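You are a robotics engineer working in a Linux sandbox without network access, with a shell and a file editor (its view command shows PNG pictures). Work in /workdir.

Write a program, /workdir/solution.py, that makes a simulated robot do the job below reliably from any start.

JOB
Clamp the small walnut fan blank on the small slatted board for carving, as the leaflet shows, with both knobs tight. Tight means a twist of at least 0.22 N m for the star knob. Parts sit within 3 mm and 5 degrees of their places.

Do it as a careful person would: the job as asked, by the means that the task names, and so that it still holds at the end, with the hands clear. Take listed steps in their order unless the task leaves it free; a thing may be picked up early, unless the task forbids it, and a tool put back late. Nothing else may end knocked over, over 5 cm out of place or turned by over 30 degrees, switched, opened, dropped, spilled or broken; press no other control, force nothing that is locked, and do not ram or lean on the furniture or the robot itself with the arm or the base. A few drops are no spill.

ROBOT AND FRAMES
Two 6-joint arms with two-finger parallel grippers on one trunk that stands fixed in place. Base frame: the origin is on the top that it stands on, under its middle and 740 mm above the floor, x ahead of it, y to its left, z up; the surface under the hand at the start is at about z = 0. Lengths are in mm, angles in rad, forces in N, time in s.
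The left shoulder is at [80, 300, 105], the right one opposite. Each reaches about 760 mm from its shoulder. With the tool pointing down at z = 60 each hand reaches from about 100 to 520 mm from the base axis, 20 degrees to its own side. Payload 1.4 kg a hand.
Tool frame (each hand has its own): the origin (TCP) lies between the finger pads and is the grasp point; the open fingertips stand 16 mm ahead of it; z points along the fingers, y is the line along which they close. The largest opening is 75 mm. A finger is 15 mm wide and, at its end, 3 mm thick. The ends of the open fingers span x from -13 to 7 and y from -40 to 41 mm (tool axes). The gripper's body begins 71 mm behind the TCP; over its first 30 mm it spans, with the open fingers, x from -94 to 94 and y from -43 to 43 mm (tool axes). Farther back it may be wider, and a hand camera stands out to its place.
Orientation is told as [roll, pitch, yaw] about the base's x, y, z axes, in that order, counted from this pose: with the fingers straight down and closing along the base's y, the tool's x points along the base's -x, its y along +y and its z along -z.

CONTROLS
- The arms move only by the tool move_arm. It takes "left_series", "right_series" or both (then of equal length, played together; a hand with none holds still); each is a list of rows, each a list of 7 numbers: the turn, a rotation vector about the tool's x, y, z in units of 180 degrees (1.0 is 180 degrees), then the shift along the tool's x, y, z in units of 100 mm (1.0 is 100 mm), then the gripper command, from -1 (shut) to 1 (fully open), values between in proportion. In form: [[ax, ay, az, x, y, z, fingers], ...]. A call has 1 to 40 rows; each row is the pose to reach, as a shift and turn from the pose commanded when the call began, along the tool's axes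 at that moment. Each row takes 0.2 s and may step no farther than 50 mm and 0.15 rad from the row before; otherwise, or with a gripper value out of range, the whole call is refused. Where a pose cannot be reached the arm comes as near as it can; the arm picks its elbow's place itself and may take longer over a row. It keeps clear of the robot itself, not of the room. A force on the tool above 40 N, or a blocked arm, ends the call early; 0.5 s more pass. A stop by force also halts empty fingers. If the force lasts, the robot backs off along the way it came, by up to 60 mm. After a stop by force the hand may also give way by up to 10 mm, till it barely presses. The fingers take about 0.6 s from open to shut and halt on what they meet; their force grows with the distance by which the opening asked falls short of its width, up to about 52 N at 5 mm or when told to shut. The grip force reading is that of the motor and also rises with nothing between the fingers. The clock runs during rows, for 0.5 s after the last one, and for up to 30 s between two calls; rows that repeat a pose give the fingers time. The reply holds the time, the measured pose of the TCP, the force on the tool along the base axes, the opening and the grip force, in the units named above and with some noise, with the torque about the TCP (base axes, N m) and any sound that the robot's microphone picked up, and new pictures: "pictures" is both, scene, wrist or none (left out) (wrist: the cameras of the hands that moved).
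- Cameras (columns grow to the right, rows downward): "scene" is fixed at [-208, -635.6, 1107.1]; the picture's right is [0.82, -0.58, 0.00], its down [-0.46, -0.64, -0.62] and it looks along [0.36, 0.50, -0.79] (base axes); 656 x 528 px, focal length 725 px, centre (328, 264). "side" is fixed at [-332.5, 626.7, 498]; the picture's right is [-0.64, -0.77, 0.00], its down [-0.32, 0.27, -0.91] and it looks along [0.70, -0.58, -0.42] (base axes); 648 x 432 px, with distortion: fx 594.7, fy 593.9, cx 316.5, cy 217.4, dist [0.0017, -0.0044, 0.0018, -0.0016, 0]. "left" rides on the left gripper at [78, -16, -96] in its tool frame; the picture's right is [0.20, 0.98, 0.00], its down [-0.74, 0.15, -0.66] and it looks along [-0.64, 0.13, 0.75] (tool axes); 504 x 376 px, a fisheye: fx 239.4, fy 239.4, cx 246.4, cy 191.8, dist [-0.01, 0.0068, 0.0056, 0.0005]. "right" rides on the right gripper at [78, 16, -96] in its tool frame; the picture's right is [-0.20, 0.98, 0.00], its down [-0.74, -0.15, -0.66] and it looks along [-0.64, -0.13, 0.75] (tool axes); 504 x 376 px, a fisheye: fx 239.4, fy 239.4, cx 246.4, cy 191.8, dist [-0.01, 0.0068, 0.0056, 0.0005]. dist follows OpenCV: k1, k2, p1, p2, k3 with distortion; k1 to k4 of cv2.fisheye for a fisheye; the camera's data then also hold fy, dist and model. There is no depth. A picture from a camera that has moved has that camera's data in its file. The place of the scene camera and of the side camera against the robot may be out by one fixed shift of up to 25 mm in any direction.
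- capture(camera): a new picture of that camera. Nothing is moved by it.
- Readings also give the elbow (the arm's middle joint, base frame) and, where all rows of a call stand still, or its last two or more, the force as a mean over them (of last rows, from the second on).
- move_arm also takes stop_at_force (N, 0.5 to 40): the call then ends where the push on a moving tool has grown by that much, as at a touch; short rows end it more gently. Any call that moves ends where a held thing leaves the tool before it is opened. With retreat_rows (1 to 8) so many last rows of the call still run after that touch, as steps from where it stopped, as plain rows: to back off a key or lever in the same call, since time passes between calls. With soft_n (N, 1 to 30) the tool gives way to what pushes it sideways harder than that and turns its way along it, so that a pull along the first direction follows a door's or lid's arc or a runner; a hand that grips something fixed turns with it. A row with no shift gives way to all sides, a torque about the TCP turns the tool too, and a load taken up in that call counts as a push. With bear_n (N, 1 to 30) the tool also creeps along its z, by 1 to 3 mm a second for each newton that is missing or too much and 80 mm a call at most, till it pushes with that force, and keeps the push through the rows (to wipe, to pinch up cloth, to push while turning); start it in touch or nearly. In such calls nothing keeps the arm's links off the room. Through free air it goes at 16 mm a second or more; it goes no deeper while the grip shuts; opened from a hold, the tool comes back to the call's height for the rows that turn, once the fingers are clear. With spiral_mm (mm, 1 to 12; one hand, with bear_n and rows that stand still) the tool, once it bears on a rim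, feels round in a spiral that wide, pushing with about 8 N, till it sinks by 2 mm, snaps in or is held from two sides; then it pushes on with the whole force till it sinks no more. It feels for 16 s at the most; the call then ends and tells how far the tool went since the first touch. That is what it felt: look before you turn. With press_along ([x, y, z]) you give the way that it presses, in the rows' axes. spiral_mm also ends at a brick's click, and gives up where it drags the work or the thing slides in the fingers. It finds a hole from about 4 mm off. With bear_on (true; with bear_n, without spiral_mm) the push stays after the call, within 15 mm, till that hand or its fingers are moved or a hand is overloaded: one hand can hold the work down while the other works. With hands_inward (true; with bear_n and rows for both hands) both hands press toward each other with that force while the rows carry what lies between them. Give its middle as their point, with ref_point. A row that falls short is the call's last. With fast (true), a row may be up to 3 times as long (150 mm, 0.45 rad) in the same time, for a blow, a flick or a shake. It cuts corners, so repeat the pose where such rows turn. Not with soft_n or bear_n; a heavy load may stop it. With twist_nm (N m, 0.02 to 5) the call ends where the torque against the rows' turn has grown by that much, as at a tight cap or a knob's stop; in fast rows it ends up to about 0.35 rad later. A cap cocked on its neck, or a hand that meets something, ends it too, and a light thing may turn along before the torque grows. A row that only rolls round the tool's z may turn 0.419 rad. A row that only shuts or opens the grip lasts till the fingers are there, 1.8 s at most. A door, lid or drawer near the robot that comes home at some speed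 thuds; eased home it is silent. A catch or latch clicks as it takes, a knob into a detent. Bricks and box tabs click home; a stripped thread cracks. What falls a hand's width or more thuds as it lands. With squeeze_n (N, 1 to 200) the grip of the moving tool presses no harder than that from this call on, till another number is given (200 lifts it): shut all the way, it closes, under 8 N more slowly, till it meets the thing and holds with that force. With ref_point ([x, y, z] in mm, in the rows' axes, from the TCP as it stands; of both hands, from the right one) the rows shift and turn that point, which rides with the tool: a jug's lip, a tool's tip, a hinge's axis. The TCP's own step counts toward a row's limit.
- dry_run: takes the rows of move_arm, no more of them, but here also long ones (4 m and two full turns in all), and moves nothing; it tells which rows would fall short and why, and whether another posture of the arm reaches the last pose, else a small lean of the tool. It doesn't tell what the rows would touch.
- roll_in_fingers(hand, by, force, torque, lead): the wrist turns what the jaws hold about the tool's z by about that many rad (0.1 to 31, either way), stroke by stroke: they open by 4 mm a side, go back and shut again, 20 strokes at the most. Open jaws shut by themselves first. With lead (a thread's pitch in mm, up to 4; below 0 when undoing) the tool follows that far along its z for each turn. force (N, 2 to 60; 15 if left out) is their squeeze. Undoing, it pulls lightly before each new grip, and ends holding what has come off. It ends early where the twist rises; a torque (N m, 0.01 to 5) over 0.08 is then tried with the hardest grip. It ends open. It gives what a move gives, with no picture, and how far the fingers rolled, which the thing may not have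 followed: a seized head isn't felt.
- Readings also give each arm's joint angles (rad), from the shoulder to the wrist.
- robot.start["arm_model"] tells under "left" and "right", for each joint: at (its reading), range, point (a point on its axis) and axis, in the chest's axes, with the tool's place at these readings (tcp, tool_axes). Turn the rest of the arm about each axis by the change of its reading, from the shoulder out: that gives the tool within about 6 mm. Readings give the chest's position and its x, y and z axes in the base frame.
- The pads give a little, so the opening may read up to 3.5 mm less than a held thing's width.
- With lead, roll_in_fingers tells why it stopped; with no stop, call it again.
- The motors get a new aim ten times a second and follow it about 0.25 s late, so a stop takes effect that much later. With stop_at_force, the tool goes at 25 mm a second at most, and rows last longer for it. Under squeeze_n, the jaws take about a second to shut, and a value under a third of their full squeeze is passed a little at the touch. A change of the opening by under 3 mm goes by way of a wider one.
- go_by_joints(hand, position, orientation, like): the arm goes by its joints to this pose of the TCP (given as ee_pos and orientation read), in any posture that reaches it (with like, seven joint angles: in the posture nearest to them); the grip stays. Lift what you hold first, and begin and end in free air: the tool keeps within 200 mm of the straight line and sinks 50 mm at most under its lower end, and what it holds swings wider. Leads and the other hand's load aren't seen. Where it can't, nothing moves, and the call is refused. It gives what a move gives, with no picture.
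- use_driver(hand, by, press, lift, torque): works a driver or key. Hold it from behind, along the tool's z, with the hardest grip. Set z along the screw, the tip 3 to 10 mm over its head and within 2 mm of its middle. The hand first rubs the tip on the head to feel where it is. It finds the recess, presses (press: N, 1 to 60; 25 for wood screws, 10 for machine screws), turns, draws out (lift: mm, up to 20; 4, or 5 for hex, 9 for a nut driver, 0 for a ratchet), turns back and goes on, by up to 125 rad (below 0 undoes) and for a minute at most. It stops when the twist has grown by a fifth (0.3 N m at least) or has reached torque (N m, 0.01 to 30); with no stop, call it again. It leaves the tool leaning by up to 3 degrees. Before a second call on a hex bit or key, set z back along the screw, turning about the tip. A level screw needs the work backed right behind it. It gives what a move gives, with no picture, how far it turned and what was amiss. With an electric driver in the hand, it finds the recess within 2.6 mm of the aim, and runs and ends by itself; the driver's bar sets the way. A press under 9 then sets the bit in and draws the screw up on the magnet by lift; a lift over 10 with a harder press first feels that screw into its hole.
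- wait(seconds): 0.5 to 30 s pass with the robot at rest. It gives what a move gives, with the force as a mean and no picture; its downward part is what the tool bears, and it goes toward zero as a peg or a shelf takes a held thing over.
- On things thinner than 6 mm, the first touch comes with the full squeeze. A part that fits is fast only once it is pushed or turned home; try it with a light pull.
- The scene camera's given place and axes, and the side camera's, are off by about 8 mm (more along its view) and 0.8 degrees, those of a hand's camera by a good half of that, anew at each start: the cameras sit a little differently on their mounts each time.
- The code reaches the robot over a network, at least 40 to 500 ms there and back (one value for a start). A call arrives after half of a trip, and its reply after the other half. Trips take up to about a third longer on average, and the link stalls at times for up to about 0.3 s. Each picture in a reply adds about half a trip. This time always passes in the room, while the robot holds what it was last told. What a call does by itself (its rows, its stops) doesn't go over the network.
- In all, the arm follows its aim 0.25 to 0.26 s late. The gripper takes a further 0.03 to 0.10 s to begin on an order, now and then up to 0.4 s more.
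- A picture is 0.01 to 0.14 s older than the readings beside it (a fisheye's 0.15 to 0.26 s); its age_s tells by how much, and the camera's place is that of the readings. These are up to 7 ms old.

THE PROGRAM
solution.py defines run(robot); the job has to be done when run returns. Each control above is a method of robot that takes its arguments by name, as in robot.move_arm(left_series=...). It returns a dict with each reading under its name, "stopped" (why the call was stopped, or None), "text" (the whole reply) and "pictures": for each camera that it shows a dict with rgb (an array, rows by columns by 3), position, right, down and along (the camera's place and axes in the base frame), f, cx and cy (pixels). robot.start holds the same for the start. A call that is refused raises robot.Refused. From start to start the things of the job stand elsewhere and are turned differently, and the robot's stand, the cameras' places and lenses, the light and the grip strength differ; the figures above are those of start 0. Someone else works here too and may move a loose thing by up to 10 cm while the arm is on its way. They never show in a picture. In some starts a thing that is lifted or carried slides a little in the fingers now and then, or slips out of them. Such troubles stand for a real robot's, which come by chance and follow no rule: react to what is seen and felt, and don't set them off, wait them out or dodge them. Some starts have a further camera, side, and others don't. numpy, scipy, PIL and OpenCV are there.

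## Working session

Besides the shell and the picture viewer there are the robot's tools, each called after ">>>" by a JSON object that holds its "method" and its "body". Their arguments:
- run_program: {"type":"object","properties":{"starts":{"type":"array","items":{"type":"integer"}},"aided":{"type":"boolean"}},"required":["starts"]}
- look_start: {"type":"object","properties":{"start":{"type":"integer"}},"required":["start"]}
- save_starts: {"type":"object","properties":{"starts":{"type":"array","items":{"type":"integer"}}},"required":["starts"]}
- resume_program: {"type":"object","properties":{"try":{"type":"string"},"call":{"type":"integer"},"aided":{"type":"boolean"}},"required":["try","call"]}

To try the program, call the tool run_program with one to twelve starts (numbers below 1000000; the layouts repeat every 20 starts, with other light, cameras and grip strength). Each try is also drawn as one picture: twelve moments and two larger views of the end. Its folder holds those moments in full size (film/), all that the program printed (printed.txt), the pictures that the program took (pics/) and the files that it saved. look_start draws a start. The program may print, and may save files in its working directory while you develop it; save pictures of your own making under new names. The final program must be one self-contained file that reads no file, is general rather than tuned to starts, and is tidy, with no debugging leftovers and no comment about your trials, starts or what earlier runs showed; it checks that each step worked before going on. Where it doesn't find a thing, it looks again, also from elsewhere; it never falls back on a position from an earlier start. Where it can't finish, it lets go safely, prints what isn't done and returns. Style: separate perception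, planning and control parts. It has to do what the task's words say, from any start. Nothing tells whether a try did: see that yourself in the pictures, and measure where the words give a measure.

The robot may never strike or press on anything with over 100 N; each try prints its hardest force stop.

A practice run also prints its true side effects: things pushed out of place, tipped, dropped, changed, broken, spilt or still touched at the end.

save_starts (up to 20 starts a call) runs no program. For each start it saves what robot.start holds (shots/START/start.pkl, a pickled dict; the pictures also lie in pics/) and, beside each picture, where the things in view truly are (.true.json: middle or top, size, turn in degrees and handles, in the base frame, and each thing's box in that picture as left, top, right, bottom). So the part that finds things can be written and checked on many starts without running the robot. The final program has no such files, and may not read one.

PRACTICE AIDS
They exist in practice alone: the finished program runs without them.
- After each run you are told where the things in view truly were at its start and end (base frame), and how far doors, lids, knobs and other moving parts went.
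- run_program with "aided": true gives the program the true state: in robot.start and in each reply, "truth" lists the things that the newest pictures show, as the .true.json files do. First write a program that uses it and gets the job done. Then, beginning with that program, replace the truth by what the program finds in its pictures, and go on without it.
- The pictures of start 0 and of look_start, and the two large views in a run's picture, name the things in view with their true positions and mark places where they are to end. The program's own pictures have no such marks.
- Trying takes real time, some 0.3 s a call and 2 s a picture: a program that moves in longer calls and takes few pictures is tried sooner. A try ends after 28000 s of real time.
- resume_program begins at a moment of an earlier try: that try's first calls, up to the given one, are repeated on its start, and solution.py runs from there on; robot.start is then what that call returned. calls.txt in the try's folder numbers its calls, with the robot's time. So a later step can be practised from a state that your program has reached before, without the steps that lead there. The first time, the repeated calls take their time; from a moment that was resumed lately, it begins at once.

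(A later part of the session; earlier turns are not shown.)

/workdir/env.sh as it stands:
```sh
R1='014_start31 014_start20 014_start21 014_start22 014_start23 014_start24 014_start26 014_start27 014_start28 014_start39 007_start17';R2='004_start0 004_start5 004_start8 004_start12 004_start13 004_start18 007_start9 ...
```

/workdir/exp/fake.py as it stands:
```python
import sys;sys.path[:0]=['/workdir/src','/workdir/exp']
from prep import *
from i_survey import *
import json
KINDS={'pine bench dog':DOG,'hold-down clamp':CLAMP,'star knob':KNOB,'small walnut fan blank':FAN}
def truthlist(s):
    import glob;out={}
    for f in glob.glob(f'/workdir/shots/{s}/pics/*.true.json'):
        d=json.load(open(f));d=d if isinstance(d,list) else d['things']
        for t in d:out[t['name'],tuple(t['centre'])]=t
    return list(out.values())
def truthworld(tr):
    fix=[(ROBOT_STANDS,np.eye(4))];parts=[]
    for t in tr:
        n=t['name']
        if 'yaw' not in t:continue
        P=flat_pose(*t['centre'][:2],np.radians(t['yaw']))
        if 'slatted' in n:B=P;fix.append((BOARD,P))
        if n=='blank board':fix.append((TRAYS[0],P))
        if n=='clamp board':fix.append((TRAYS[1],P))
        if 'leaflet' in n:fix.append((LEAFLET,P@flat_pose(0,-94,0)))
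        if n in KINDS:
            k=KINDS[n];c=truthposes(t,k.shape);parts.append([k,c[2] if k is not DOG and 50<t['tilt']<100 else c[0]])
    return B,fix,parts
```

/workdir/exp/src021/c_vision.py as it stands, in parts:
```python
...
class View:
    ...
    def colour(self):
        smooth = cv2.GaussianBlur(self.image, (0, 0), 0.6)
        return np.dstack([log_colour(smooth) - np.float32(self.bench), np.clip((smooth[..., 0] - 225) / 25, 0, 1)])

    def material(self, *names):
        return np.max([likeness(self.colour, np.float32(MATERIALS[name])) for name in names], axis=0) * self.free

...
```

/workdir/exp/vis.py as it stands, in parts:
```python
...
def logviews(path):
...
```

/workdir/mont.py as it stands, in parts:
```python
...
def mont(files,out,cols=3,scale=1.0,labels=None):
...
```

```bash
cd /workdir; cat src/c_vision.py src/d_calibration.py; ls runs/021_start111 runs/021_start111/pics | head -40
```

```text
from b_models import *

# =============================================================================
# Perception: pictures, and fitting shapes to them
# =============================================================================


def sample(image, pixels):
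    """Bilinear samples of an image at an array of (column, row) pairs."""
    flat = np.asarray(pixels, np.float32).reshape(-1, 2)
    padded = np.zeros((-(-max(len(flat), 1) // 1000), 1000, 2), np.float32)
    padded.reshape(-1, 2)[:len(flat)] = flat
    values = cv2.remap(image, padded, None, cv2.INTER_LINEAR).reshape(-1, *image.shape[2:])
    return values[:len(flat)].reshape(np.shape(pixels)[:-1] + image.shape[2:])


def log_colour(rgb):
    red, green, blue = np.moveaxis(np.log(rgb + 4), -1, 0)
    return np.stack([red - green, blue - green, green], -1)


def likeness(colour, bounds):
    """From 0 to 1, how well colours lie within a material's bounds; glare, their fourth value, bleaches them."""
    glare = colour[..., 3]
    inside = [np.minimum(colour[..., k] - bounds[..., k, 0] + below * glare,
                         bounds[..., k, 1] - colour[..., k] + above * glare) / softness
              for k, (softness, below, above) in enumerate(((0.04, 0.1, 0), (0.05, 0, 0.09), (0.25, 0, 0)))]
    return np.clip(np.min(inside, axis=0) + 0.5, 0, 1)


def bench_colour(pictures):
    """The colour of the bench top as one camera renders it."""
    colours = np.concatenate([log_colour(cv2.blur(p["rgb"].astype(np.float32), (3, 3))[::4, ::4]).reshape(-1, 3)
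                              for p in pictures])
    warmth = colours[:, 0] - colours[:, 1]
    bright = colours[:, 2] > np.percentile(colours[:, 2], 50)
    return np.median(colours[bright & (warmth > 0.25) & (warmth < 0.9)], axis=0)


class View:
    """One picture of a hand's fisheye camera; pose is the best estimate of where it stood."""

    def __init__(self, hand, picture, joints, swing_lag, opening, bench):
        self.hand, self.picture, self.opening, self.bench = hand, picture, opening, bench
        self.joints, self.swing_lag = joints, swing_lag
        self.mount = CAMERA_MOUNT[hand]
        self.pose = forward(hand, joints) @ self.mount
        self.focal = np.array([picture["f"], picture["fy"]])
        self.middle = np.array([picture["cx"], picture["cy"]])
        self.size = picture["rgb"].shape[:2]

    @property
    def eye(self):
        return self.pose[:3, 3]

    @property
    def tool(self):
        return self.pose @ inv(self.mount)

    def _bend(self, angle):
        return angle * np.polyval([*self.picture["dist"][::-1], 1], angle ** 2)

    def lens(self, points):
        """The pixels of points given in the camera's frame."""
        across = np.maximum(np.hypot(points[..., 0], points[..., 1]), 1e-9)
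        scale = self._bend(np.arctan2(across, points[..., 2])) / across
        return self.middle + self.focal * points[..., :2] * scale[..., None]

    def project(self, points):
        return self.lens(apply(inv(self.pose), points))

    def on_level(self, pixels, z):
        """Where the sight lines through pixels meet a level plane."""
        offset = (np.asarray(pixels, float) - self.middle) / self.focal
        table = np.linspace(0, 1.6, 200)
        angle = np.interp(np.linalg.norm(offset, axis=-1, keepdims=True), self._bend(table), table)
        rays = np.concatenate([unit(offset) * np.sin(angle), np.cos(angle)], -1) @ self.pose[:3, :3].T
        return self.eye + rays * ((z - self.eye[2]) / np.minimum(rays[..., 2:], -0.02))

    @cached_property
    def image(self):
        return cv2.GaussianBlur(self.picture["rgb"].astype(np.float32), (0, 0), 0.7)

    @cached_property
    def colour(self):
        smooth = cv2.GaussianBlur(self.image, (0, 0), 0.6)
        return np.dstack([log_colour(smooth) - np.float32(self.bench), np.clip((smooth[..., 0] - 225) / 25, 0, 1)])

    def material(self, *names):
        return np.max([likeness(self.colour, np.float32(MATERIALS[name])) for name in names], axis=0) * self.free

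    @cached_property
    def free(self):
        """1 where the picture shows the room, 0 on the gripper and beyond the lens's rim."""
        mask = np.zeros(self.size, np.uint8)
        cv2.circle(mask, tuple(int(c) for c in self.middle), int(self.focal[0] * 1.07), 1, -1)
        mask[[0, -1]] = mask[:, [0, -1]] = 0
        for piece in finger_pieces(1, self.opening) + finger_pieces(-1, self.opening) + palm_pieces()[:1]:
            corners = apply(inv(self.mount), piece.reshape(-1, 3))
            between = (corners[:, None] + corners[None]).reshape(-1, 3) / 2
            cv2.fillConvexPoly(mask, cv2.convexHull(self.lens(between).astype(np.int32)), 0)
        return cv2.erode(mask, np.ones((7, 7), np.uint8)).astype(np.float32)

    def free_of(self, things):
        """Like free, but also 0 on and closely round (shape, pose) pairs."""
        mask = np.ones(self.size, np.uint8)
        for shape, pose in things:
            for solid in shape.solids:
                cv2.fillConvexPoly(mask, cv2.convexHull(self.project(apply(pose, solid.vertices)).astype(np.int32)), 0)
        return self.free * cv2.erode(mask, np.ones((7, 7), np.uint8))

    @cached_property
    def grain(self):
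        """The direction of edges as a doubled-angle vector whose length saturates with contrast."""
        bright = np.log(self.image + 15)
        gx, gy = (cv2.Sobel(bright, -1, *order) / 8 for order in ((1, 0), (0, 1)))
        vector = np.dstack([(gx * gx - gy * gy).mean(2), (2 * gx * gy).mean(2)])
        vector /= (gx * gx + gy * gy).mean(2, keepdims=True) + 0.022 ** 2
        return cv2.GaussianBlur(vector, (0, 0), 0.6)

    def place(self, pose, mount):
        self.pose = pose
        if np.abs(mount - self.mount).max() > 0.5:
            vars(self).pop("free", None)
        self.mount = mount


@dataclass
class Trace:
    """The edges of a shape as one view should show them."""
    edges: np.ndarray
    outline: np.ndarray
    pixels: np.ndarray
    normals: np.ndarray

    def __getitem__(self, keep):
        return Trace(self.edges[keep], self.outline[keep], self.pixels[keep], self.normals[keep])


def trace(view, shape, pose):
    local = inv(view.pose) @ pose
    eye = inv(local)[:3, 3]
    edges, outline = shape.edges_seen_from(eye)
    points = edges[:, :3]
    beside = points[outline] + 1.5 * edges[outline, 12:15]
    outline[outline] = ~shape.hides(eye, eye + 3 * (beside - eye), 0) if shape.radius < 120 else True
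    pixels, ahead, outward = view.lens(apply(local, np.array([points, points + 0.2 * edges[:, 3:6],
                                                               points + 0.2 * edges[:, 12:15]])))
    normals = unit(ahead - pixels) @ [[0, 1], [-1, 0]]
    normals *= np.sign((normals * (outward - pixels)).sum(1, keepdims=True))
    return Trace(edges, outline, pixels, normals)


def visible_trace(view, shape, pose, others=(), masked=True):
    """The trace without what the gripper or other (shape, pose) pairs cover."""
    full = trace(view, shape, pose)
    keep = sample(view.free, full.pixels) > 0.9 if masked else np.ones(len(full.pixels), bool)
    for other, other_pose in others:
        keep &= ~other.hides(apply(inv(other_pose), view.eye), apply(inv(other_pose) @ pose, full.edges[:, :3]), 1.5)
    return full[keep], keep.sum() / max(len(keep), 1)


def find_edges(view, line, reach):
    """For each point of a trace, the offset (px) of the likeliest edge across it, and its strength."""
    steps = np.arange(-reach - 2.5, reach + 2.6, 0.5)
    across = line.pixels[:, None] + line.normals[:, None] * steps[:, None]
    along = line.normals[:, None] @ [[0, 1], [-1, 0]]
    profile = sum(sample(view.image, across + k * along) for k in (-1, 0, 1)) / 3
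    drop = (profile[:, 3:-5] - profile[:, 5:-3]) / (np.sqrt(profile.mean((1, 2), keepdims=True) + 15) * 11)
    contrast = np.sqrt((drop ** 2).mean(2))
    own = likeness(sample(view.colour, across), MATERIAL_BOUNDS[line.edges[:, 16].astype(int), None])
    fitting = own[:, :-8] * np.where(line.outline[:, None], 1 - 0.6 * own[:, 8:], own[:, 8:])
    marked = line.edges[:, 15] >= PAINTED
    contrast[marked], fitting[marked] = np.maximum(drop[marked].mean(2), 0), 1
    before, here, after = contrast[:, :-2], contrast[:, 1:-1], contrast[:, 2:]
    nearness = np.exp(-0.5 * (steps[5:-5] / reach) ** 2)
    merit = np.sqrt(here) * (here >= before) * (here > after) * (0.1 + fitting[:, 1:-1]) * nearness
    best = np.arange(len(merit)), merit.argmax(1)
    bend = np.minimum(before[best] - 2 * here[best] + after[best], -1e-9)
    offset = steps[5:-5][best[1]] + 0.25 * np.clip((before[best] - after[best]) / bend, -1, 1)
    strength = np.clip(here[best] / 0.02 - 0.4, 0, 1) * (merit[best] > 0) * np.clip(0.3 + 2 * fitting[:, 1:-1][best], 0, 1)
    return offset, strength


@dataclass
class Fit:
    """Of the count of edge points in sight, support were met closely and rough_support roughly."""
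    pose: np.ndarray
    count: float
    support: float
    rough_support: float
    information: np.ndarray

    @property
    def quality(self):
        return self.support / max(self.count, 10)

    @property
    def rough_quality(self):
        return self.rough_support / max(self.count, 10)

    @property
    def evidence(self):
        """The quality, discounted where little of the shape is in sight."""
        return self.support / (self.count + 100)


def fit_shape(shape, pose, views, prior, reaches=(5, 4, 3, 2, 2), others=(), slack=0.8, masked=True):
    """Moves a shape until its edges lie on those in the views.

    prior maps a pose to residuals in units of their spread; slack (px) is how far each
    view as a whole may be out. The information refers to a step in the shape's frame.
    """
    drift = np.zeros(2 * len(views))
    for reach in reaches:
        rows, misses, strengths = [], [], []
        for k, view in enumerate(views):
            line, _ = visible_trace(view, shape, pose, others, masked)
            if reach > 2.5:
                line = line[line.edges[:, 15] != GROOVE]
            local, points = inv(view.pose) @ pose, line.edges[:, :3]
            moved = np.array([points + 0.01 * axis for axis in np.eye(3)]
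                             + [points + 1e-4 * np.cross(axis, points) for axis in np.eye(3)])
            slope = ((view.lens(apply(local, moved)) - line.pixels) * line.normals).sum(2).T
            block = np.zeros((len(points), 6 + len(drift)))
            block[:, :6] = slope / np.repeat([0.01, 1e-4], 3)
            block[:, 6 + 2 * k:8 + 2 * k] = line.normals
            line.pixels = line.pixels + drift[2 * k:2 * k + 2]
            offset, strength = find_edges(view, line, reach)
            trust = np.where(line.outline | (line.edges[:, 15] == PAINTED), 1.0, 0.4)
            rows.append(block)
            misses.append(offset)
            strengths.append(np.c_[strength, trust])
        A, miss, (strength, trust) = np.vstack(rows), np.concatenate(misses), np.vstack(strengths).T
        base = prior(pose)
        P = np.zeros((len(base) + len(drift), A.shape[1]))
        P[:len(base), :6] = np.array([prior(pose @ step_pose(1e-4 * axis)) - base for axis in np.eye(6)]).T / 1e-4
        P[len(base):, 6:] = np.eye(len(drift)) / slack
        pull = P.T @ np.r_[base, drift / slack]
        step = np.zeros(A.shape[1])
        for scale in (0.6 * reach, 0.35 * reach, 0.22 * reach):
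            weight = strength * trust / (1 + ((A @ step - miss) / scale) ** 2) / max(0.8, scale) ** 2
            normal = A.T @ (A * weight[:, None])
            step = np.linalg.solve(normal + P.T @ P + 1e-6 * np.eye(len(step)), A.T @ (weight * miss) - pull)
        pose, drift = pose @ step_pose(step[:6]), drift + step[6:]
    support, rough = ((strength * trust * np.exp(-0.5 * ((A @ step - miss) / width) ** 2)).sum() for width in (0.7, 1.8))
    return Fit(pose, trust.sum(), support, rough, normal[:6, :6])


def near(pose, spread, about=None):
    """A prior that holds a pose near this one; spread is along the axes of the frame `about`."""
    link = np.eye(4) if about is None else inv(pose) @ about
    home = inv(pose @ link)
    return lambda other: pose_step(home @ other @ link) / spread
from c_vision import *

# =============================================================================
# Perception: where the arms, their cameras and the board truly are
# =============================================================================

LINK_MASSES = ((1, (0, 0, 130), 1.2), (2, (-30, 0, 130), 1.0), (3, (0, 0, 50), 0.45),
               (4, (0, 0, 20), 0.4), (5, (10, 0, 80), 0.7))


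def gravity_torques(hand, q):
    frames = link_frames(hand, q)
    torques = np.zeros(np.shape(q))
    for link, centre, mass in LINK_MASSES:
        weight_at = frames[link] @ [*centre, 1]
        for joint in range(1, link + 1):
            arm, axis = weight_at - frames[joint][..., 3], frames[joint][..., JOINT_AXES[joint]]
            torques[..., joint] += 9.81e-3 * mass * (arm[..., 0] * axis[..., 1] - arm[..., 1] * axis[..., 0])
    return torques


class ArmModel:
    """How an arm departs from its readings.

    The values are four groups of six: the step of its base, its joints' offsets, their give
    (backlash of the first joint, sag of the others) and the step of the camera's mount.
    """

    USUAL = np.r_[0, 0, 0, 0, -0.014, 0, np.zeros(6), -0.002, 0.001, 0.0008, 0.007, 0.0125, 0.0015, np.zeros(6)]
    SPREAD = np.r_[12, 6, 5, 0.005, 0.006, 0.005, np.radians([1, 0.8, 0.7, 2, 2, 2.7]),
                   0.001, 0.001, 0.001, 0.004, 0.005, 0.005, 4, 4, 4, 0.006, 0.006, 0.006]

    def __init__(self, hand):
        self.hand = hand
        self.values = self.USUAL.copy()

    @property
    def base(self):
        origin = frame(None, ARM_BASE[self.hand])
        return origin @ step_pose(self.values[:6]) @ inv(origin)

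    @property
    def mount(self):
        return CAMERA_MOUNT[self.hand] @ step_pose(self.values[18:])

    def _strain(self, q, swing_lag):
        return gravity_torques(self.hand, q) + [swing_lag, 0, 0, 0, 0, 0]

    def _error(self, q, swing_lag):
        return self.values[6:12] + self.values[12:18] * self._strain(q, swing_lag)

    def tool(self, q, swing_lag=0.0):
        return self.base @ forward(self.hand, q + self._error(q, swing_lag))

    def rough_joints(self, tools):
        return inverse(self.hand, inv(self.base) @ tools) - self.values[6:12]

    def joints(self, tool, swing_lag=0.0):
        """The readings at which the tool truly has this pose."""
        rough = self.rough_joints(tool)
        return rough + self.values[6:12] - self._error(np.nan_to_num(rough), swing_lag)

    def slopes(self, q, swing_lag, end):
        """How a frame that rides on the tool steps, in its own axes, with the first 18 values."""
        frames = link_frames(self.hand, q + self._error(q, swing_lag))
        back = inv(frames[-1] @ end)
        turns = np.array([carry_step(back @ link)[:, 3 + axis] for link, axis in zip(frames, JOINT_AXES)]).T
        return np.c_[carry_step(back @ frame(None, ARM_BASE[self.hand])), turns, turns * self._strain(q, swing_lag)]


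def root_weight(information, spread):
    """Whitens a measured step that has this information and a further independent spread."""
    covariance = np.linalg.inv(information + 1e-6 * np.eye(6)) + np.diag(np.square(spread))
    return np.linalg.inv(np.linalg.cholesky(covariance))


def board_marks():
    """Points on and around the board, with positive weights where it is dark."""
    groups = [(at_height(circle(radius, 10, bush), BOARD_TOP), weight)
              for bush in BUSHES for radius, weight in ((9.7, -1.5), (17, 1.5))]
    line = np.linspace(-1, 1, 16)[:, None]
    for half_x, y0, y1, z, weight in ((100, -72, -60, FENCE_TOP, -1), (116, -86, -44, BOARD_TOP + 6, 1),
                                      (150, -80, 80, BOARD_TOP, 0.5), (175, -105, 105, BOARD_TOP / 2, -0.5)):
        corners = at_height(rectangle(-half_x, half_x, y0, y1), z)
        groups += [(((a + b) + (b - a) * line)[::1 if a[1] == b[1] else 2] / 2, weight)
                   for a, b in zip(corners, np.roll(corners, 1, 0))]
    return np.vstack([g for g, _ in groups]), np.concatenate([np.full(len(g), w) for g, w in groups])


def align_board(view, board):
    """The board's pose after a search over all the ways in which the camera may be turned."""
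    points, weights = board_marks()
    angles = np.radians(np.arange(-7, 7.1))
    turns = Rotation.from_rotvec(list(itertools.product(angles, angles, angles[1::2]))).as_matrix()
    darkness = cv2.GaussianBlur(2 * view.material("board") - view.free, (0, 0), 1.2)
    scores = sample(darkness, view.lens(apply(inv(view.pose) @ board, points) @ turns.transpose(0, 2, 1))) @ weights
    return view.pose @ frame(turns[scores.argmax()]) @ inv(view.pose) @ board


@dataclass
class Sighting:
    """The board's pose in the frame of one view's camera."""
    view: View
    board: np.ndarray
    information: np.ndarray
    support: float


def sight_board(view, board, spread, others=(), reaches=(7, 5, 3, 2, 2)):
    fit = fit_shape(BOARD, board, [view], near(board, np.repeat(spread, 3), view.pose), reaches, others, slack=0.01)
    if fit.support < 25 or fit.quality < 0.53:
        return None
    to_board = carry_step(inv(fit.pose) @ view.pose)
    return Sighting(view, inv(view.pose) @ fit.pose, to_board.T @ fit.information @ to_board, fit.support)


class Calibration:
    """Both arms' models and the board's place, fitted to every sighting of the board."""

    def __init__(self, rest_joints):
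        self.arms = {hand: ArmModel(hand) for hand in HANDS}
        self.rest_joints = rest_joints
        self.fingers = {}
        self.sightings = []
        self.board = np.eye(4)

    def place(self, view):
        arm = self.arms[view.hand]
        view.place(arm.tool(view.joints, view.swing_lag) @ arm.mount, arm.mount)
        return view

    def measure_mount(self, views):
        """Finds the open fingers in one hand's views, which tells how its camera sits."""
        blend = np.percentile([view.picture["rgb"] for view in views], 70, axis=0)
        view = View(views[0].hand, dict(views[0].picture, rgb=blend), views[0].joints, 0, FULL_OPENING, views[0].bench)
        view.pose, outline, tool = np.eye(4), finger_outline(), inv(view.mount)
        prior = near(tool, ArmModel.SPREAD[18:], np.eye(4))
        fit = max((fit_shape(outline, shifted(tool, (x, y, 0)), [view], prior, (10, 7, 5, 3, 2), slack=0.01, masked=False)
                   for x, y in itertools.product((-6, 0, 6), repeat=2)), key=lambda fit: fit.support)
        to_tool = carry_step(inv(fit.pose))
        weight = root_weight(to_tool.T @ fit.information @ to_tool, np.repeat([0.2, 0.001], 3))
        self.fingers[view.hand] = fit.pose, weight
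        self.solve()

    def _equations(self, tolerance):
        """Yields the hand, the slopes for its values, those for the board and the misses, all whitened."""
        for hand, arm in self.arms.items():
            yield hand, np.diag(1 / arm.SPREAD), 0, (arm.USUAL - arm.values) / arm.SPREAD
            q = self.rest_joints[hand]
            slopes = np.c_[arm.slopes(q, 0, np.eye(4)), np.zeros((6, 6))]
            yield hand, slopes[:3] / 3, 0, (inv(arm.tool(q)) @ forward(hand, q))[:3, 3] / 3
        for hand, (tool, weight) in self.fingers.items():
            yield hand, np.c_[np.zeros((6, 18)), weight], 0, weight @ pose_step(inv(tool @ self.arms[hand].mount))
        for sighting in self.sightings:
            view = self.place(sighting.view)
            expected = inv(view.pose) @ self.board
            miss = pose_step(expected @ inv(sighting.board))
            weight = root_weight(sighting.information, np.repeat([0.5, 0.002], 3))
            weight /= np.sqrt(1 + np.sum((weight @ miss) ** 2) / tolerance ** 2)
            slopes = np.c_[self.arms[view.hand].slopes(view.joints, view.swing_lag, view.mount), np.eye(6)]
            yield view.hand, weight @ slopes, -weight @ carry_step(expected)[:, [0, 1, 5]], weight @ miss

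    def solve(self, tolerances=(5, 5)):
        for tolerance in tolerances:
            rows, misses = [], []
            for hand, slopes, sliding, miss in self._equations(tolerance):
                block = np.zeros((len(miss), 51))
                block[:, 24 * HANDS.index(hand):][:, :24] = slopes
                block[:, 48:] = sliding
                rows.append(block)
                misses.append(miss)
            A = np.vstack(rows)
            step = np.linalg.solve(A.T @ A + 1e-6 * np.eye(A.shape[1]), A.T @ np.concatenate(misses))
            for arm, change in zip(self.arms.values(), step[:48].reshape(2, 24)):
                arm.values += change
            self.board = self.board @ flat_pose(*step[48:])
runs/021_start111:
calls.txt
dbg.txt
film
film.png
log.pkl
pics
printed.txt
solution.py

runs/021_start111/pics:
000_left.json
000_left.png
000_right.json
000_right.png
000_scene.json
000_scene.png
000_side.json
000_side.png
008_left.json
008_left.png
012_left.json
012_left.png
016_left.json
016_left.png
019_left.json
019_left.png
023_left.json
023_left.png
027_left.json
027_left.png
030_left.json
030_left.png
035_right.json
035_right.png
039_right.json
039_right.png
043_right.json
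043_right.png
046_right.json
```

```bash
cd /workdir && sed -n 1,60p src/b_models.py; cat exp/vis.py; cat mont.py
```

```text
from a_geometry import *

# =============================================================================
# Models: the colours and shapes of the things and of the gripper
# =============================================================================

# Bounds of log(R/G), log(B/G) and log brightness, all against the bench top.
MATERIALS = {
    "wood": ((-0.085, 0.16), (-0.20, 0.10), (-1.2, 1.2)),
    "board": ((-0.20, -0.04), (0.13, 0.32), (-2.5, -0.15)),
    "brass": ((-0.10, 0.06), (-0.45, -0.12), (-0.9, 0.9)),
    "walnut": ((-0.02, 0.16), (0.085, 0.25), (-1.9, 0.0)),
    "purple": ((-0.11, 0.25), (0.36, 1.10), (-2.3, 0.3)),
    "amber": ((0.03, 0.40), (-1.80, -0.40), (-1.4, 0.9)),
    "felt": ((-0.33, -0.15), (0.19, 0.38), (-1.2, 0.2)),
    "paper": ((-0.19, -0.02), (0.11, 0.30), (-0.3, 0.9)),
    "green cloth": ((-0.55, -0.25), (0.02, 0.22), (-2.2, 0.1)),
    "blue cloth": ((-0.80, -0.35), (0.39, 0.80), (-1.8, 0.5)),
    "yellow cloth": ((-0.10, 0.10), (-1.50, -0.25), (-1.4, 0.9)),
}
MATERIAL_NAMES = list(MATERIALS)
MATERIAL_BOUNDS = np.array(list(MATERIALS.values()), np.float32)
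SMOOTH, CREASE, PAINTED, GROOVE = range(4)


class Solid:
    """A convex body."""

    def __init__(self, vertices):
        vertices = np.asarray(vertices, float).reshape(-1, 3)
        hull = ConvexHull(vertices)
        self.vertices = vertices[hull.vertices]
        self.planes = np.unique(hull.equations.round(4), axis=0)
        self.centre = (self.vertices.min(0) + self.vertices.max(0)) / 2
        self.radius = np.linalg.norm(self.vertices - self.centre, axis=1).max()

    def distance(self, points):
        """Signed distance; it errs on the short side off edges and corners."""
        return (points @ self.planes[:, :3].T + self.planes[:, 3]).max(-1)

    def skin(self, spacing):
        """Points spread over the surface."""
        mix = np.array([(i, j, 24 - i - j) for i in range(25) for j in range(25 - i)]) / 24
        points = (mix @ self.vertices[ConvexHull(self.vertices).simplices]).reshape(-1, 3)
        points = points[np.argsort(-np.linalg.norm(points - self.centre, axis=1))]
        return points[np.unique(points // spacing, axis=0, return_index=True)[1]]

    def hides(self, eye, points, margin):
        """Which sight lines pass through the body when it is grown by margin."""
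        a = self.planes[:, :3] @ eye + self.planes[:, 3] - margin
        b = points @ self.planes[:, :3].T + self.planes[:, 3] - margin
        crossing = a / np.where(np.abs(a - b) < 1e-9, 1e-9, a - b)
        enter = np.where(a > 0, np.where(b < 0, crossing, 2.0), 0.0).max(1)
        leave = np.where((a <= 0) & (b > 0), crossing, 1.0).min(1)
        return enter < leave


def circle(radius, count=24, centre=(0, 0)):
    angles = np.arange(count) * 2 * np.pi / count
    return np.c_[np.cos(angles), np.sin(angles)] * np.reshape(radius, (-1, 1)) + centre
import sys,pickle;sys.path[:0]=['/workdir/src','/workdir']
from c_vision import *
from mont import mont
np.set_printoptions(precision=2,suppress=True,linewidth=170)
def overlay(view,items,z=3,half=None,centre=None,gamma=.75):
    im=cv2.resize((255*(view.picture['rgb']/255)**gamma).astype(np.uint8),None,fx=z,fy=z,interpolation=cv2.INTER_CUBIC)
    for shape,pose in items:
        t=trace(view,shape,pose)
        for p,o in zip(t.pixels,t.outline):
            if abs(p).max()<2000:cv2.circle(im,tuple((((p+.5)*z-.5)*16).astype(int)),10 if z>=2 else 4,(255,0,0) if o else (0,255,0),-1,cv2.LINE_8,4)
    if half:
        c=view.project(apply(items[0][1],items[0][0].centre)) if centre is None else np.array(centre)
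        c=np.clip(c,half,[504-half,376-half]);x,y=(c*z).astype(int);h=int(half*z);im=im[y-h:y+h,x-h:x+h]
    return np.ascontiguousarray(im)
def logviews(path):
    L=pickle.load(open(path+'/log.pkl','rb'));out=[];last={};lag={h:0 for h in HANDS}
    for i,(n,k,o) in enumerate(L):
        if 'left_ee_pos' in o:
            m=o
            for h in HANDS:
                s=-SIDE[h]*o[h+'_joint angles'][0]
                if h in last: lag[h]=np.clip(lag[h]+(s-last[h])/.002,-1,1)
                last[h]=s
        if n=='capture' and k['camera'] in HANDS:
            h=k['camera'];v=View(h,o['pictures'][h],inverse(h,tool_pose(m[h+'_ee_pos'],m[h+'_orientation'])),lag[h],m[h+'_gripper_width'],None);v.truth=o.get('truth');v.i=i;v.m=m;out.append(v)
    for h in HANDS:
        P=[v.picture for v in out if v.hand==h][:7]
        if P:b=bench_colour(P)
        for v in out:
            if v.hand==h:v.bench=b
    return L[0][2],out
import sys
from PIL import Image, ImageDraw
def mont(files,out,cols=3,scale=1.0,labels=None):
    ims=[Image.open(f).convert('RGB') if isinstance(f,str) else Image.fromarray(f) for f in files]
    w=int(max(i.width for i in ims)*scale);h=int(max(i.height for i in ims)*scale)
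    rows=(len(ims)+cols-1)//cols
    M=Image.new('RGB',(w*cols,h*rows))
    for k,i in enumerate(ims):
        if scale!=1: i=i.resize((int(i.width*scale),int(i.height*scale)),Image.LANCZOS)
        l=labels[k] if labels else (files[k][-22:] if isinstance(files[k],str) else str(k))
        ImageDraw.Draw(i).text((3,3),str(l),fill=(0,255,0))
        M.paste(i,((k%cols)*w,(k//cols)*h))
    M.save(out)
if __name__=='__main__':
    mont(sys.argv[4:],sys.argv[1],int(sys.argv[2]),float(sys.argv[3]))
```

```bash
cd /workdir && python3 mont.py v/m.png 4 0.75 runs/021_start111/pics/000_scene.png $(ls runs/021_start111/pics/0*_{left,right}.png | grep -v 000_ | sort | head -14)
```

```text
(no output)
```

View /workdir/v/m.png

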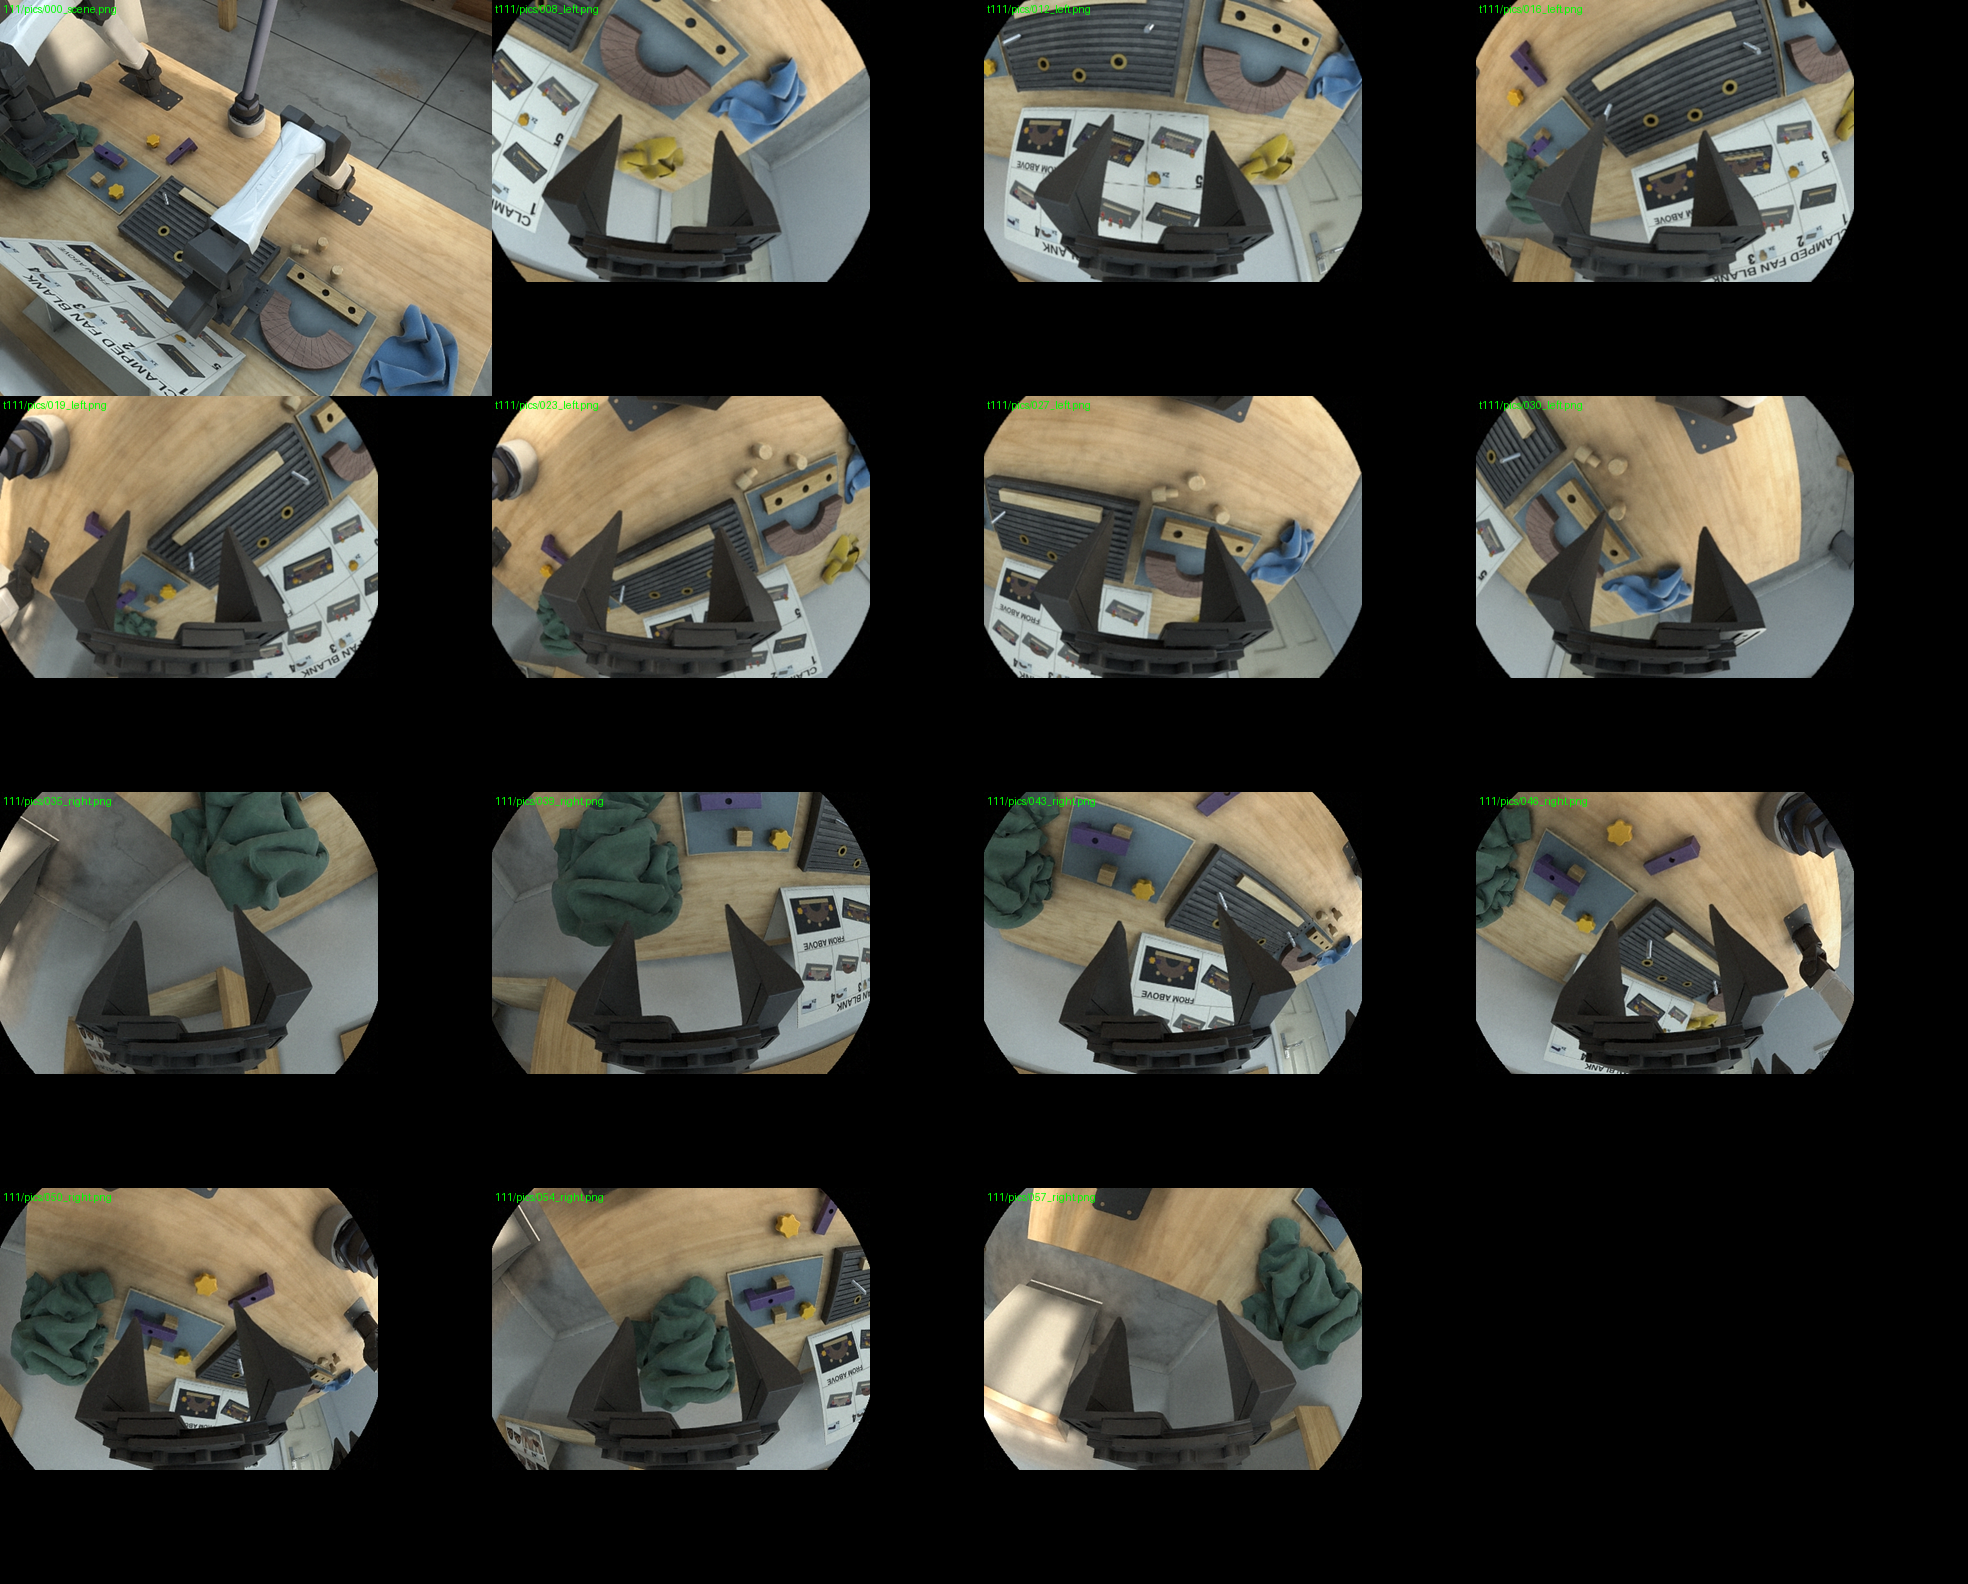

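```bash
cd /workdir && . ./env.sh; cat > t50.py <<'E'
import sys;sys.path[:0]=['exp']
from ws import *
st,V=logviews('runs/021_start111');V=V[:14]
for v in (V[0],V[7]):print(v.hand,v.bench)
ims=[]
for i in (1,2,4,9,10,12):
    v=V[i]
    ims+=[v.picture['rgb'],np.uint8(255*np.dstack([v.material('wood'),v.material('board'),v.material('felt')])),np.uint8(255*np.dstack([v.material('walnut'),v.material('amber'),v.material('purple')]))]
mont(ims,'v/m.png',6,.6)
v=V[2]
for n,(x,y) in dict(board=(290,110),fence=(250,65),bench_near=(150,50),bench_far=(170,250),paper=(330,170),fan=(460,80)).items():print(n,v.colour[y-3:y+4,x-3:x+4].mean((0,1)))
E
python3 t50.py
```

```text
left [ 0.13 -0.27  5.08]
right [ 0.13 -0.27  4.97]
board [-0.22  0.31 -0.87  0.  ]
fence [-0.09  0.07  0.12  0.  ]
bench_near [ 0.   -0.03 -0.06  0.  ]
bench_far [-0.05  0.02 -0.1   0.  ]
paper [-0.07  0.05 -0.15  0.  ]
fan [-0.03  0.21 -0.31  0.  ]
```

View /workdir/v/m.png

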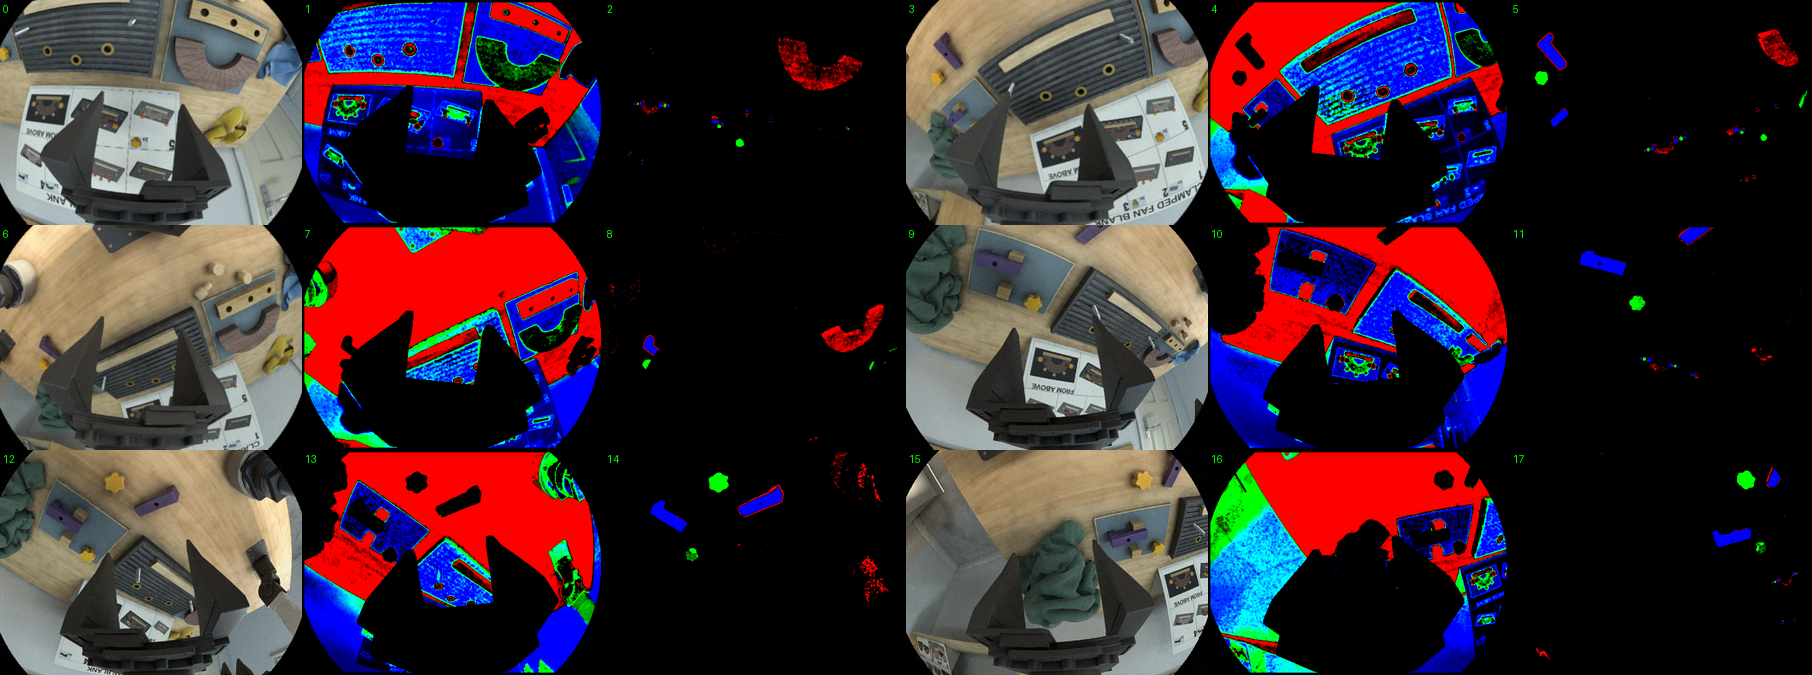

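```bash
cd /workdir; ls runs | tr '\n' ' '; ls v/ws_* | wc -l; cat exp/fake.py exp/picws.py exp/e4.py env.sh; cat t19.py t23.py; df -h . | tail -1
```

```text
002_start2 003_start0 004_start0 004_start12 004_start13 004_start18 004_start5 004_start8 005_start0 005_start14 006_start0 006_start14 007_start17 007_start9 008_start17 009_start17 010_start17 011_start17 011_start9 012_start0 012_start18 012_start5 012_start9 013_start0 013_start5 014_start20 014_start21 014_start22 014_start23 014_start24 014_start26 014_start27 014_start28 014_start31 014_start39 015_start40 015_start41 015_start42 015_start43 015_start44 015_start46 015_start47 015_start48 016_start40 016_start41 016_start42 016_start43 016_start44 016_start46 016_start47 016_start48 017_start45 017_start49 017_start50 017_start51 017_start52 017_start53 017_start60 017_start63 018_start54 018_start55 018_start56 018_start57 018_start58 018_start59 018_start62 018_start72 019_start100 019_start101 019_start102 019_start103 019_start104 019_start105 019_start106 019_start107 020_start0 020_start5 021_start102 021_start108 021_start111 021_start112 021_start113 021_start119 021_start120 021_start123 23
import sys;sys.path[:0]=['/workdir/src','/workdir/exp']
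from prep import *
from i_survey import *
import json
KINDS={'pine bench dog':DOG,'hold-down clamp':CLAMP,'star knob':KNOB,'small walnut fan blank':FAN}
def truthlist(s):
    import glob;out={}
    for f in glob.glob(f'/workdir/shots/{s}/pics/*.true.json'):
        d=json.load(open(f));d=d if isinstance(d,list) else d['things']
        for t in d:out[t['name'],tuple(t['centre'])]=t
    return list(out.values())
def truthworld(tr):
    fix=[(ROBOT_STANDS,np.eye(4))];parts=[]
    for t in tr:
        n=t['name']
        if 'yaw' not in t:continue
        P=flat_pose(*t['centre'][:2],np.radians(t['yaw']))
        if 'slatted' in n:B=P;fix.append((BOARD,P))
        if n=='blank board':fix.append((TRAYS[0],P))
        if n=='clamp board':fix.append((TRAYS[1],P))
        if 'leaflet' in n:fix.append((LEAFLET,P@flat_pose(0,-94,0)))
        if n in KINDS:
            k=KINDS[n];c=truthposes(t,k.shape);parts.append([k,c[2] if k is not DOG and 50<t['tilt']<100 else c[0]])
    return B,fix,parts
"picload(run) -> workshop rebuilt from the pics/ folder of an unaided run (no log.pkl), all views"
from ws import *
import glob
from PIL import Image
def picviews(run):
    V=[];rest={};last={};lag={h:0 for h in HANDS}
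    for f in sorted(glob.glob(f'/workdir/runs/{run}/pics/*_left.png')+glob.glob(f'/workdir/runs/{run}/pics/*_right.png'),key=lambda f:int(f.split('/')[-1].split('_')[0])):
        n,h=f.split('/')[-1][:-4].split('_');p=json.load(open(f[:-4]+'.json'));p['rgb']=np.array(Image.open(f).convert('RGB'))
        u,_,vt=np.linalg.svd(np.c_[p['right'],p['down'],p['along']]);q=inverse(h,frame(u@vt,p['position'])@inv(CAMERA_MOUNT[h]))
        if h in last:lag[h]=np.clip(lag[h]+(q[0]-last[h])/.002,-1,1)
        last[h]=q[0]
        if int(n)==0:rest[h]=q;continue
        v=View(h,p,q,lag[h],75.,None);v.i=int(n);V.append(v)
    for h in HANDS:
        b=bench_colour([v.picture for v in V if v.hand==h][:7])
        for v in V:
            if v.hand==h:v.bench=b
    st={}
    for h in HANDS:T=forward(h,rest[h]);st.update({h+'_ee_pos':T[:3,3],h+'_orientation':tool_angles(T),h+'_gripper_width':75.})
    return st,V
def picload(run,fresh=False):
    st,V=picviews(run);f=f'/workdir/v/ws_{run}.pkl';w=Workshop(types.SimpleNamespace(start=st));C=w.calibration;sw,S=V[:14],V[:24]
    if fresh or not os.path.exists(f):
        for h in HANDS:C.measure_mount([v for v in sw if v.hand==h])
        find_board(C,[C.place(v) for v in sw])
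        for v in S[14:]:
            if g:=sight_board(C.place(v),align_board(v,C.board),(10,.04)):C.sightings.append(g);C.solve((30,10))
        C.solve();[C.place(v) for v in S]
        fx=find_leaflet(S,[(BOARD,C.board)]);fx+=find_trays(S,w.fixtures+fx+[(BOARD,C.board)])
        pickle.dump(([a.values for a in C.arms.values()],C.board,[([LEAFLET,*TRAYS].index(a),b) for a,b in fx]),open(f,'wb'))
    vals,C.board,fx=pickle.load(open(f,'rb'));w.fixtures+=[([LEAFLET,*TRAYS][a],b) for a,b in fx]
    for a,x in zip(C.arms.values(),vals):a.values=x
    for v in V:C.place(v)
    w.cloth=find_cloth(S,w.fixtures[:2])
    return w,V,S
def ps(k,P):return '%s T%d y%d'%(k.middle(P).round(1),np.degrees(np.arccos(np.clip(P[2,2],-1,1))),np.degrees(yaw_of(P)))
"survey only"
import harness
from harness import *
Job.work=lambda s:s.shop.survey()
i_survey.find_parts=lambda *a:[]
run=harness.run
R1='014_start31 014_start20 014_start21 014_start22 014_start23 014_start24 014_start26 014_start27 014_start28 014_start39 007_start17';R2='004_start0 004_start5 004_start8 004_start12 004_start13 004_start18 007_start9 012_start0 012_start5 012_start9 012_start18';export OMP_NUM_THREADS=1 OPENBLAS_NUM_THREADS=1;both(){ python3 $1 $R1 > v/a.txt 2>&1 & python3 $1 $R2 > v/b.txt 2>&1; wait; cat v/a.txt v/b.txt; }
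"ranks of true parts among likely points, and identify results"
import sys;sys.path.insert(0,'exp')
from ws import *
for r in sys.argv[1:]:
    w,V,S,tr=load(r);w.cloth=find_cloth(S,w.fixtures[:2]);out=[];t0=time.time();rec=[]
    for kind in (FAN,CLAMP,KNOB,DOG):
        T=[t for k,t in tr if k is kind];g=w.terrain()
        if kind is DOG:
            pts=[p for p in likely_points(kind,S,g) if vacant(p,w.things())]
            for n,p in enumerate(pts[:14]):
                f=identify(kind,p,S,g,w.things())
                if f:
                    e=min(np.linalg.norm(apply(f.pose,kind.shape.centre)-t['centre']) for t in T);rec.append((p,f,e))
            out.append('ranks'+str([next((n for n,p in enumerate(pts) if np.linalg.norm((p-t['centre'])[:2])<18),None) for t in T]))
            out.append('true'+str([round(f.quality*100) for _,f,e in rec if e<6])+' false'+str(sorted([round(f.quality*100) for _,f,e in rec if e>25])[-3:]))
            pickle.dump((rec,[(k.name,p.pose) for p in w.parts for k in [p.kind]]),open(f'v/dog_{r}.pkl','wb'));break
        P=find_parts(kind,S,g,w.things(),len(T))
        for part,p in zip([p for p in w.parts if p.kind is kind],P):part.pose=p
        out.append(kind.name.split()[-1][:2]+str([round(min([np.linalg.norm(apply(p,kind.shape.centre)-t['centre']) for p in P]+[99])) for t in T]))
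    print(r,*out,'%.0fs'%(time.time()-t0),flush=True)
"fixtures vs truth"
import sys;sys.path.insert(0,'exp')
from ws import *
import e_finding
ff=e_finding.find_flat;SC=[]
def g(*a):
    o=ff(*a);SC.append(round(float(o[1]),2));return o
e_finding.find_flat=g
fs=e_finding.fit_shape
def g2(sh,*a,**k):
    o=fs(sh,*a,**k)
    if sh in TRAYS:SC.append(round(o.quality*100))
    return o
e_finding.fit_shape=g2
for r in sys.argv[1:]:
    SC.clear();w,V,S,tr=load(r,True);B,fix,parts=truthworld(truthlist(int(r.split('start')[1])%20));out=[]
    for sh,P in fix[1:]:
        n={id(BOARD):'B',id(LEAFLET):'L',id(TRAYS[0]):'T0',id(TRAYS[1]):'T1'}[id(sh)]
        Q=[q for s,q in w.fixtures+[(BOARD,w.board)] if s is sh]
        out.append(n+(str(np.r_[(Q[0]-P)[:2,3],np.degrees(wrap(yaw_of(Q[0])-yaw_of(P)))].round().astype(int).tolist()) if Q else ' NONE'))
    f=find_fan(S,w.terrain(),[]);t=[t for k,t in tr if k is FAN][0]
    print(r,*sorted(out),[sum(s.view.hand==h for s in w.calibration.sightings) for h in HANDS],SC,f and (round(f.quality,2),round(np.linalg.norm(apply(f.pose,FAN.shape.centre)-t['centre']))),flush=True)
/dev/vda        252G   11G   71G  14% /
```

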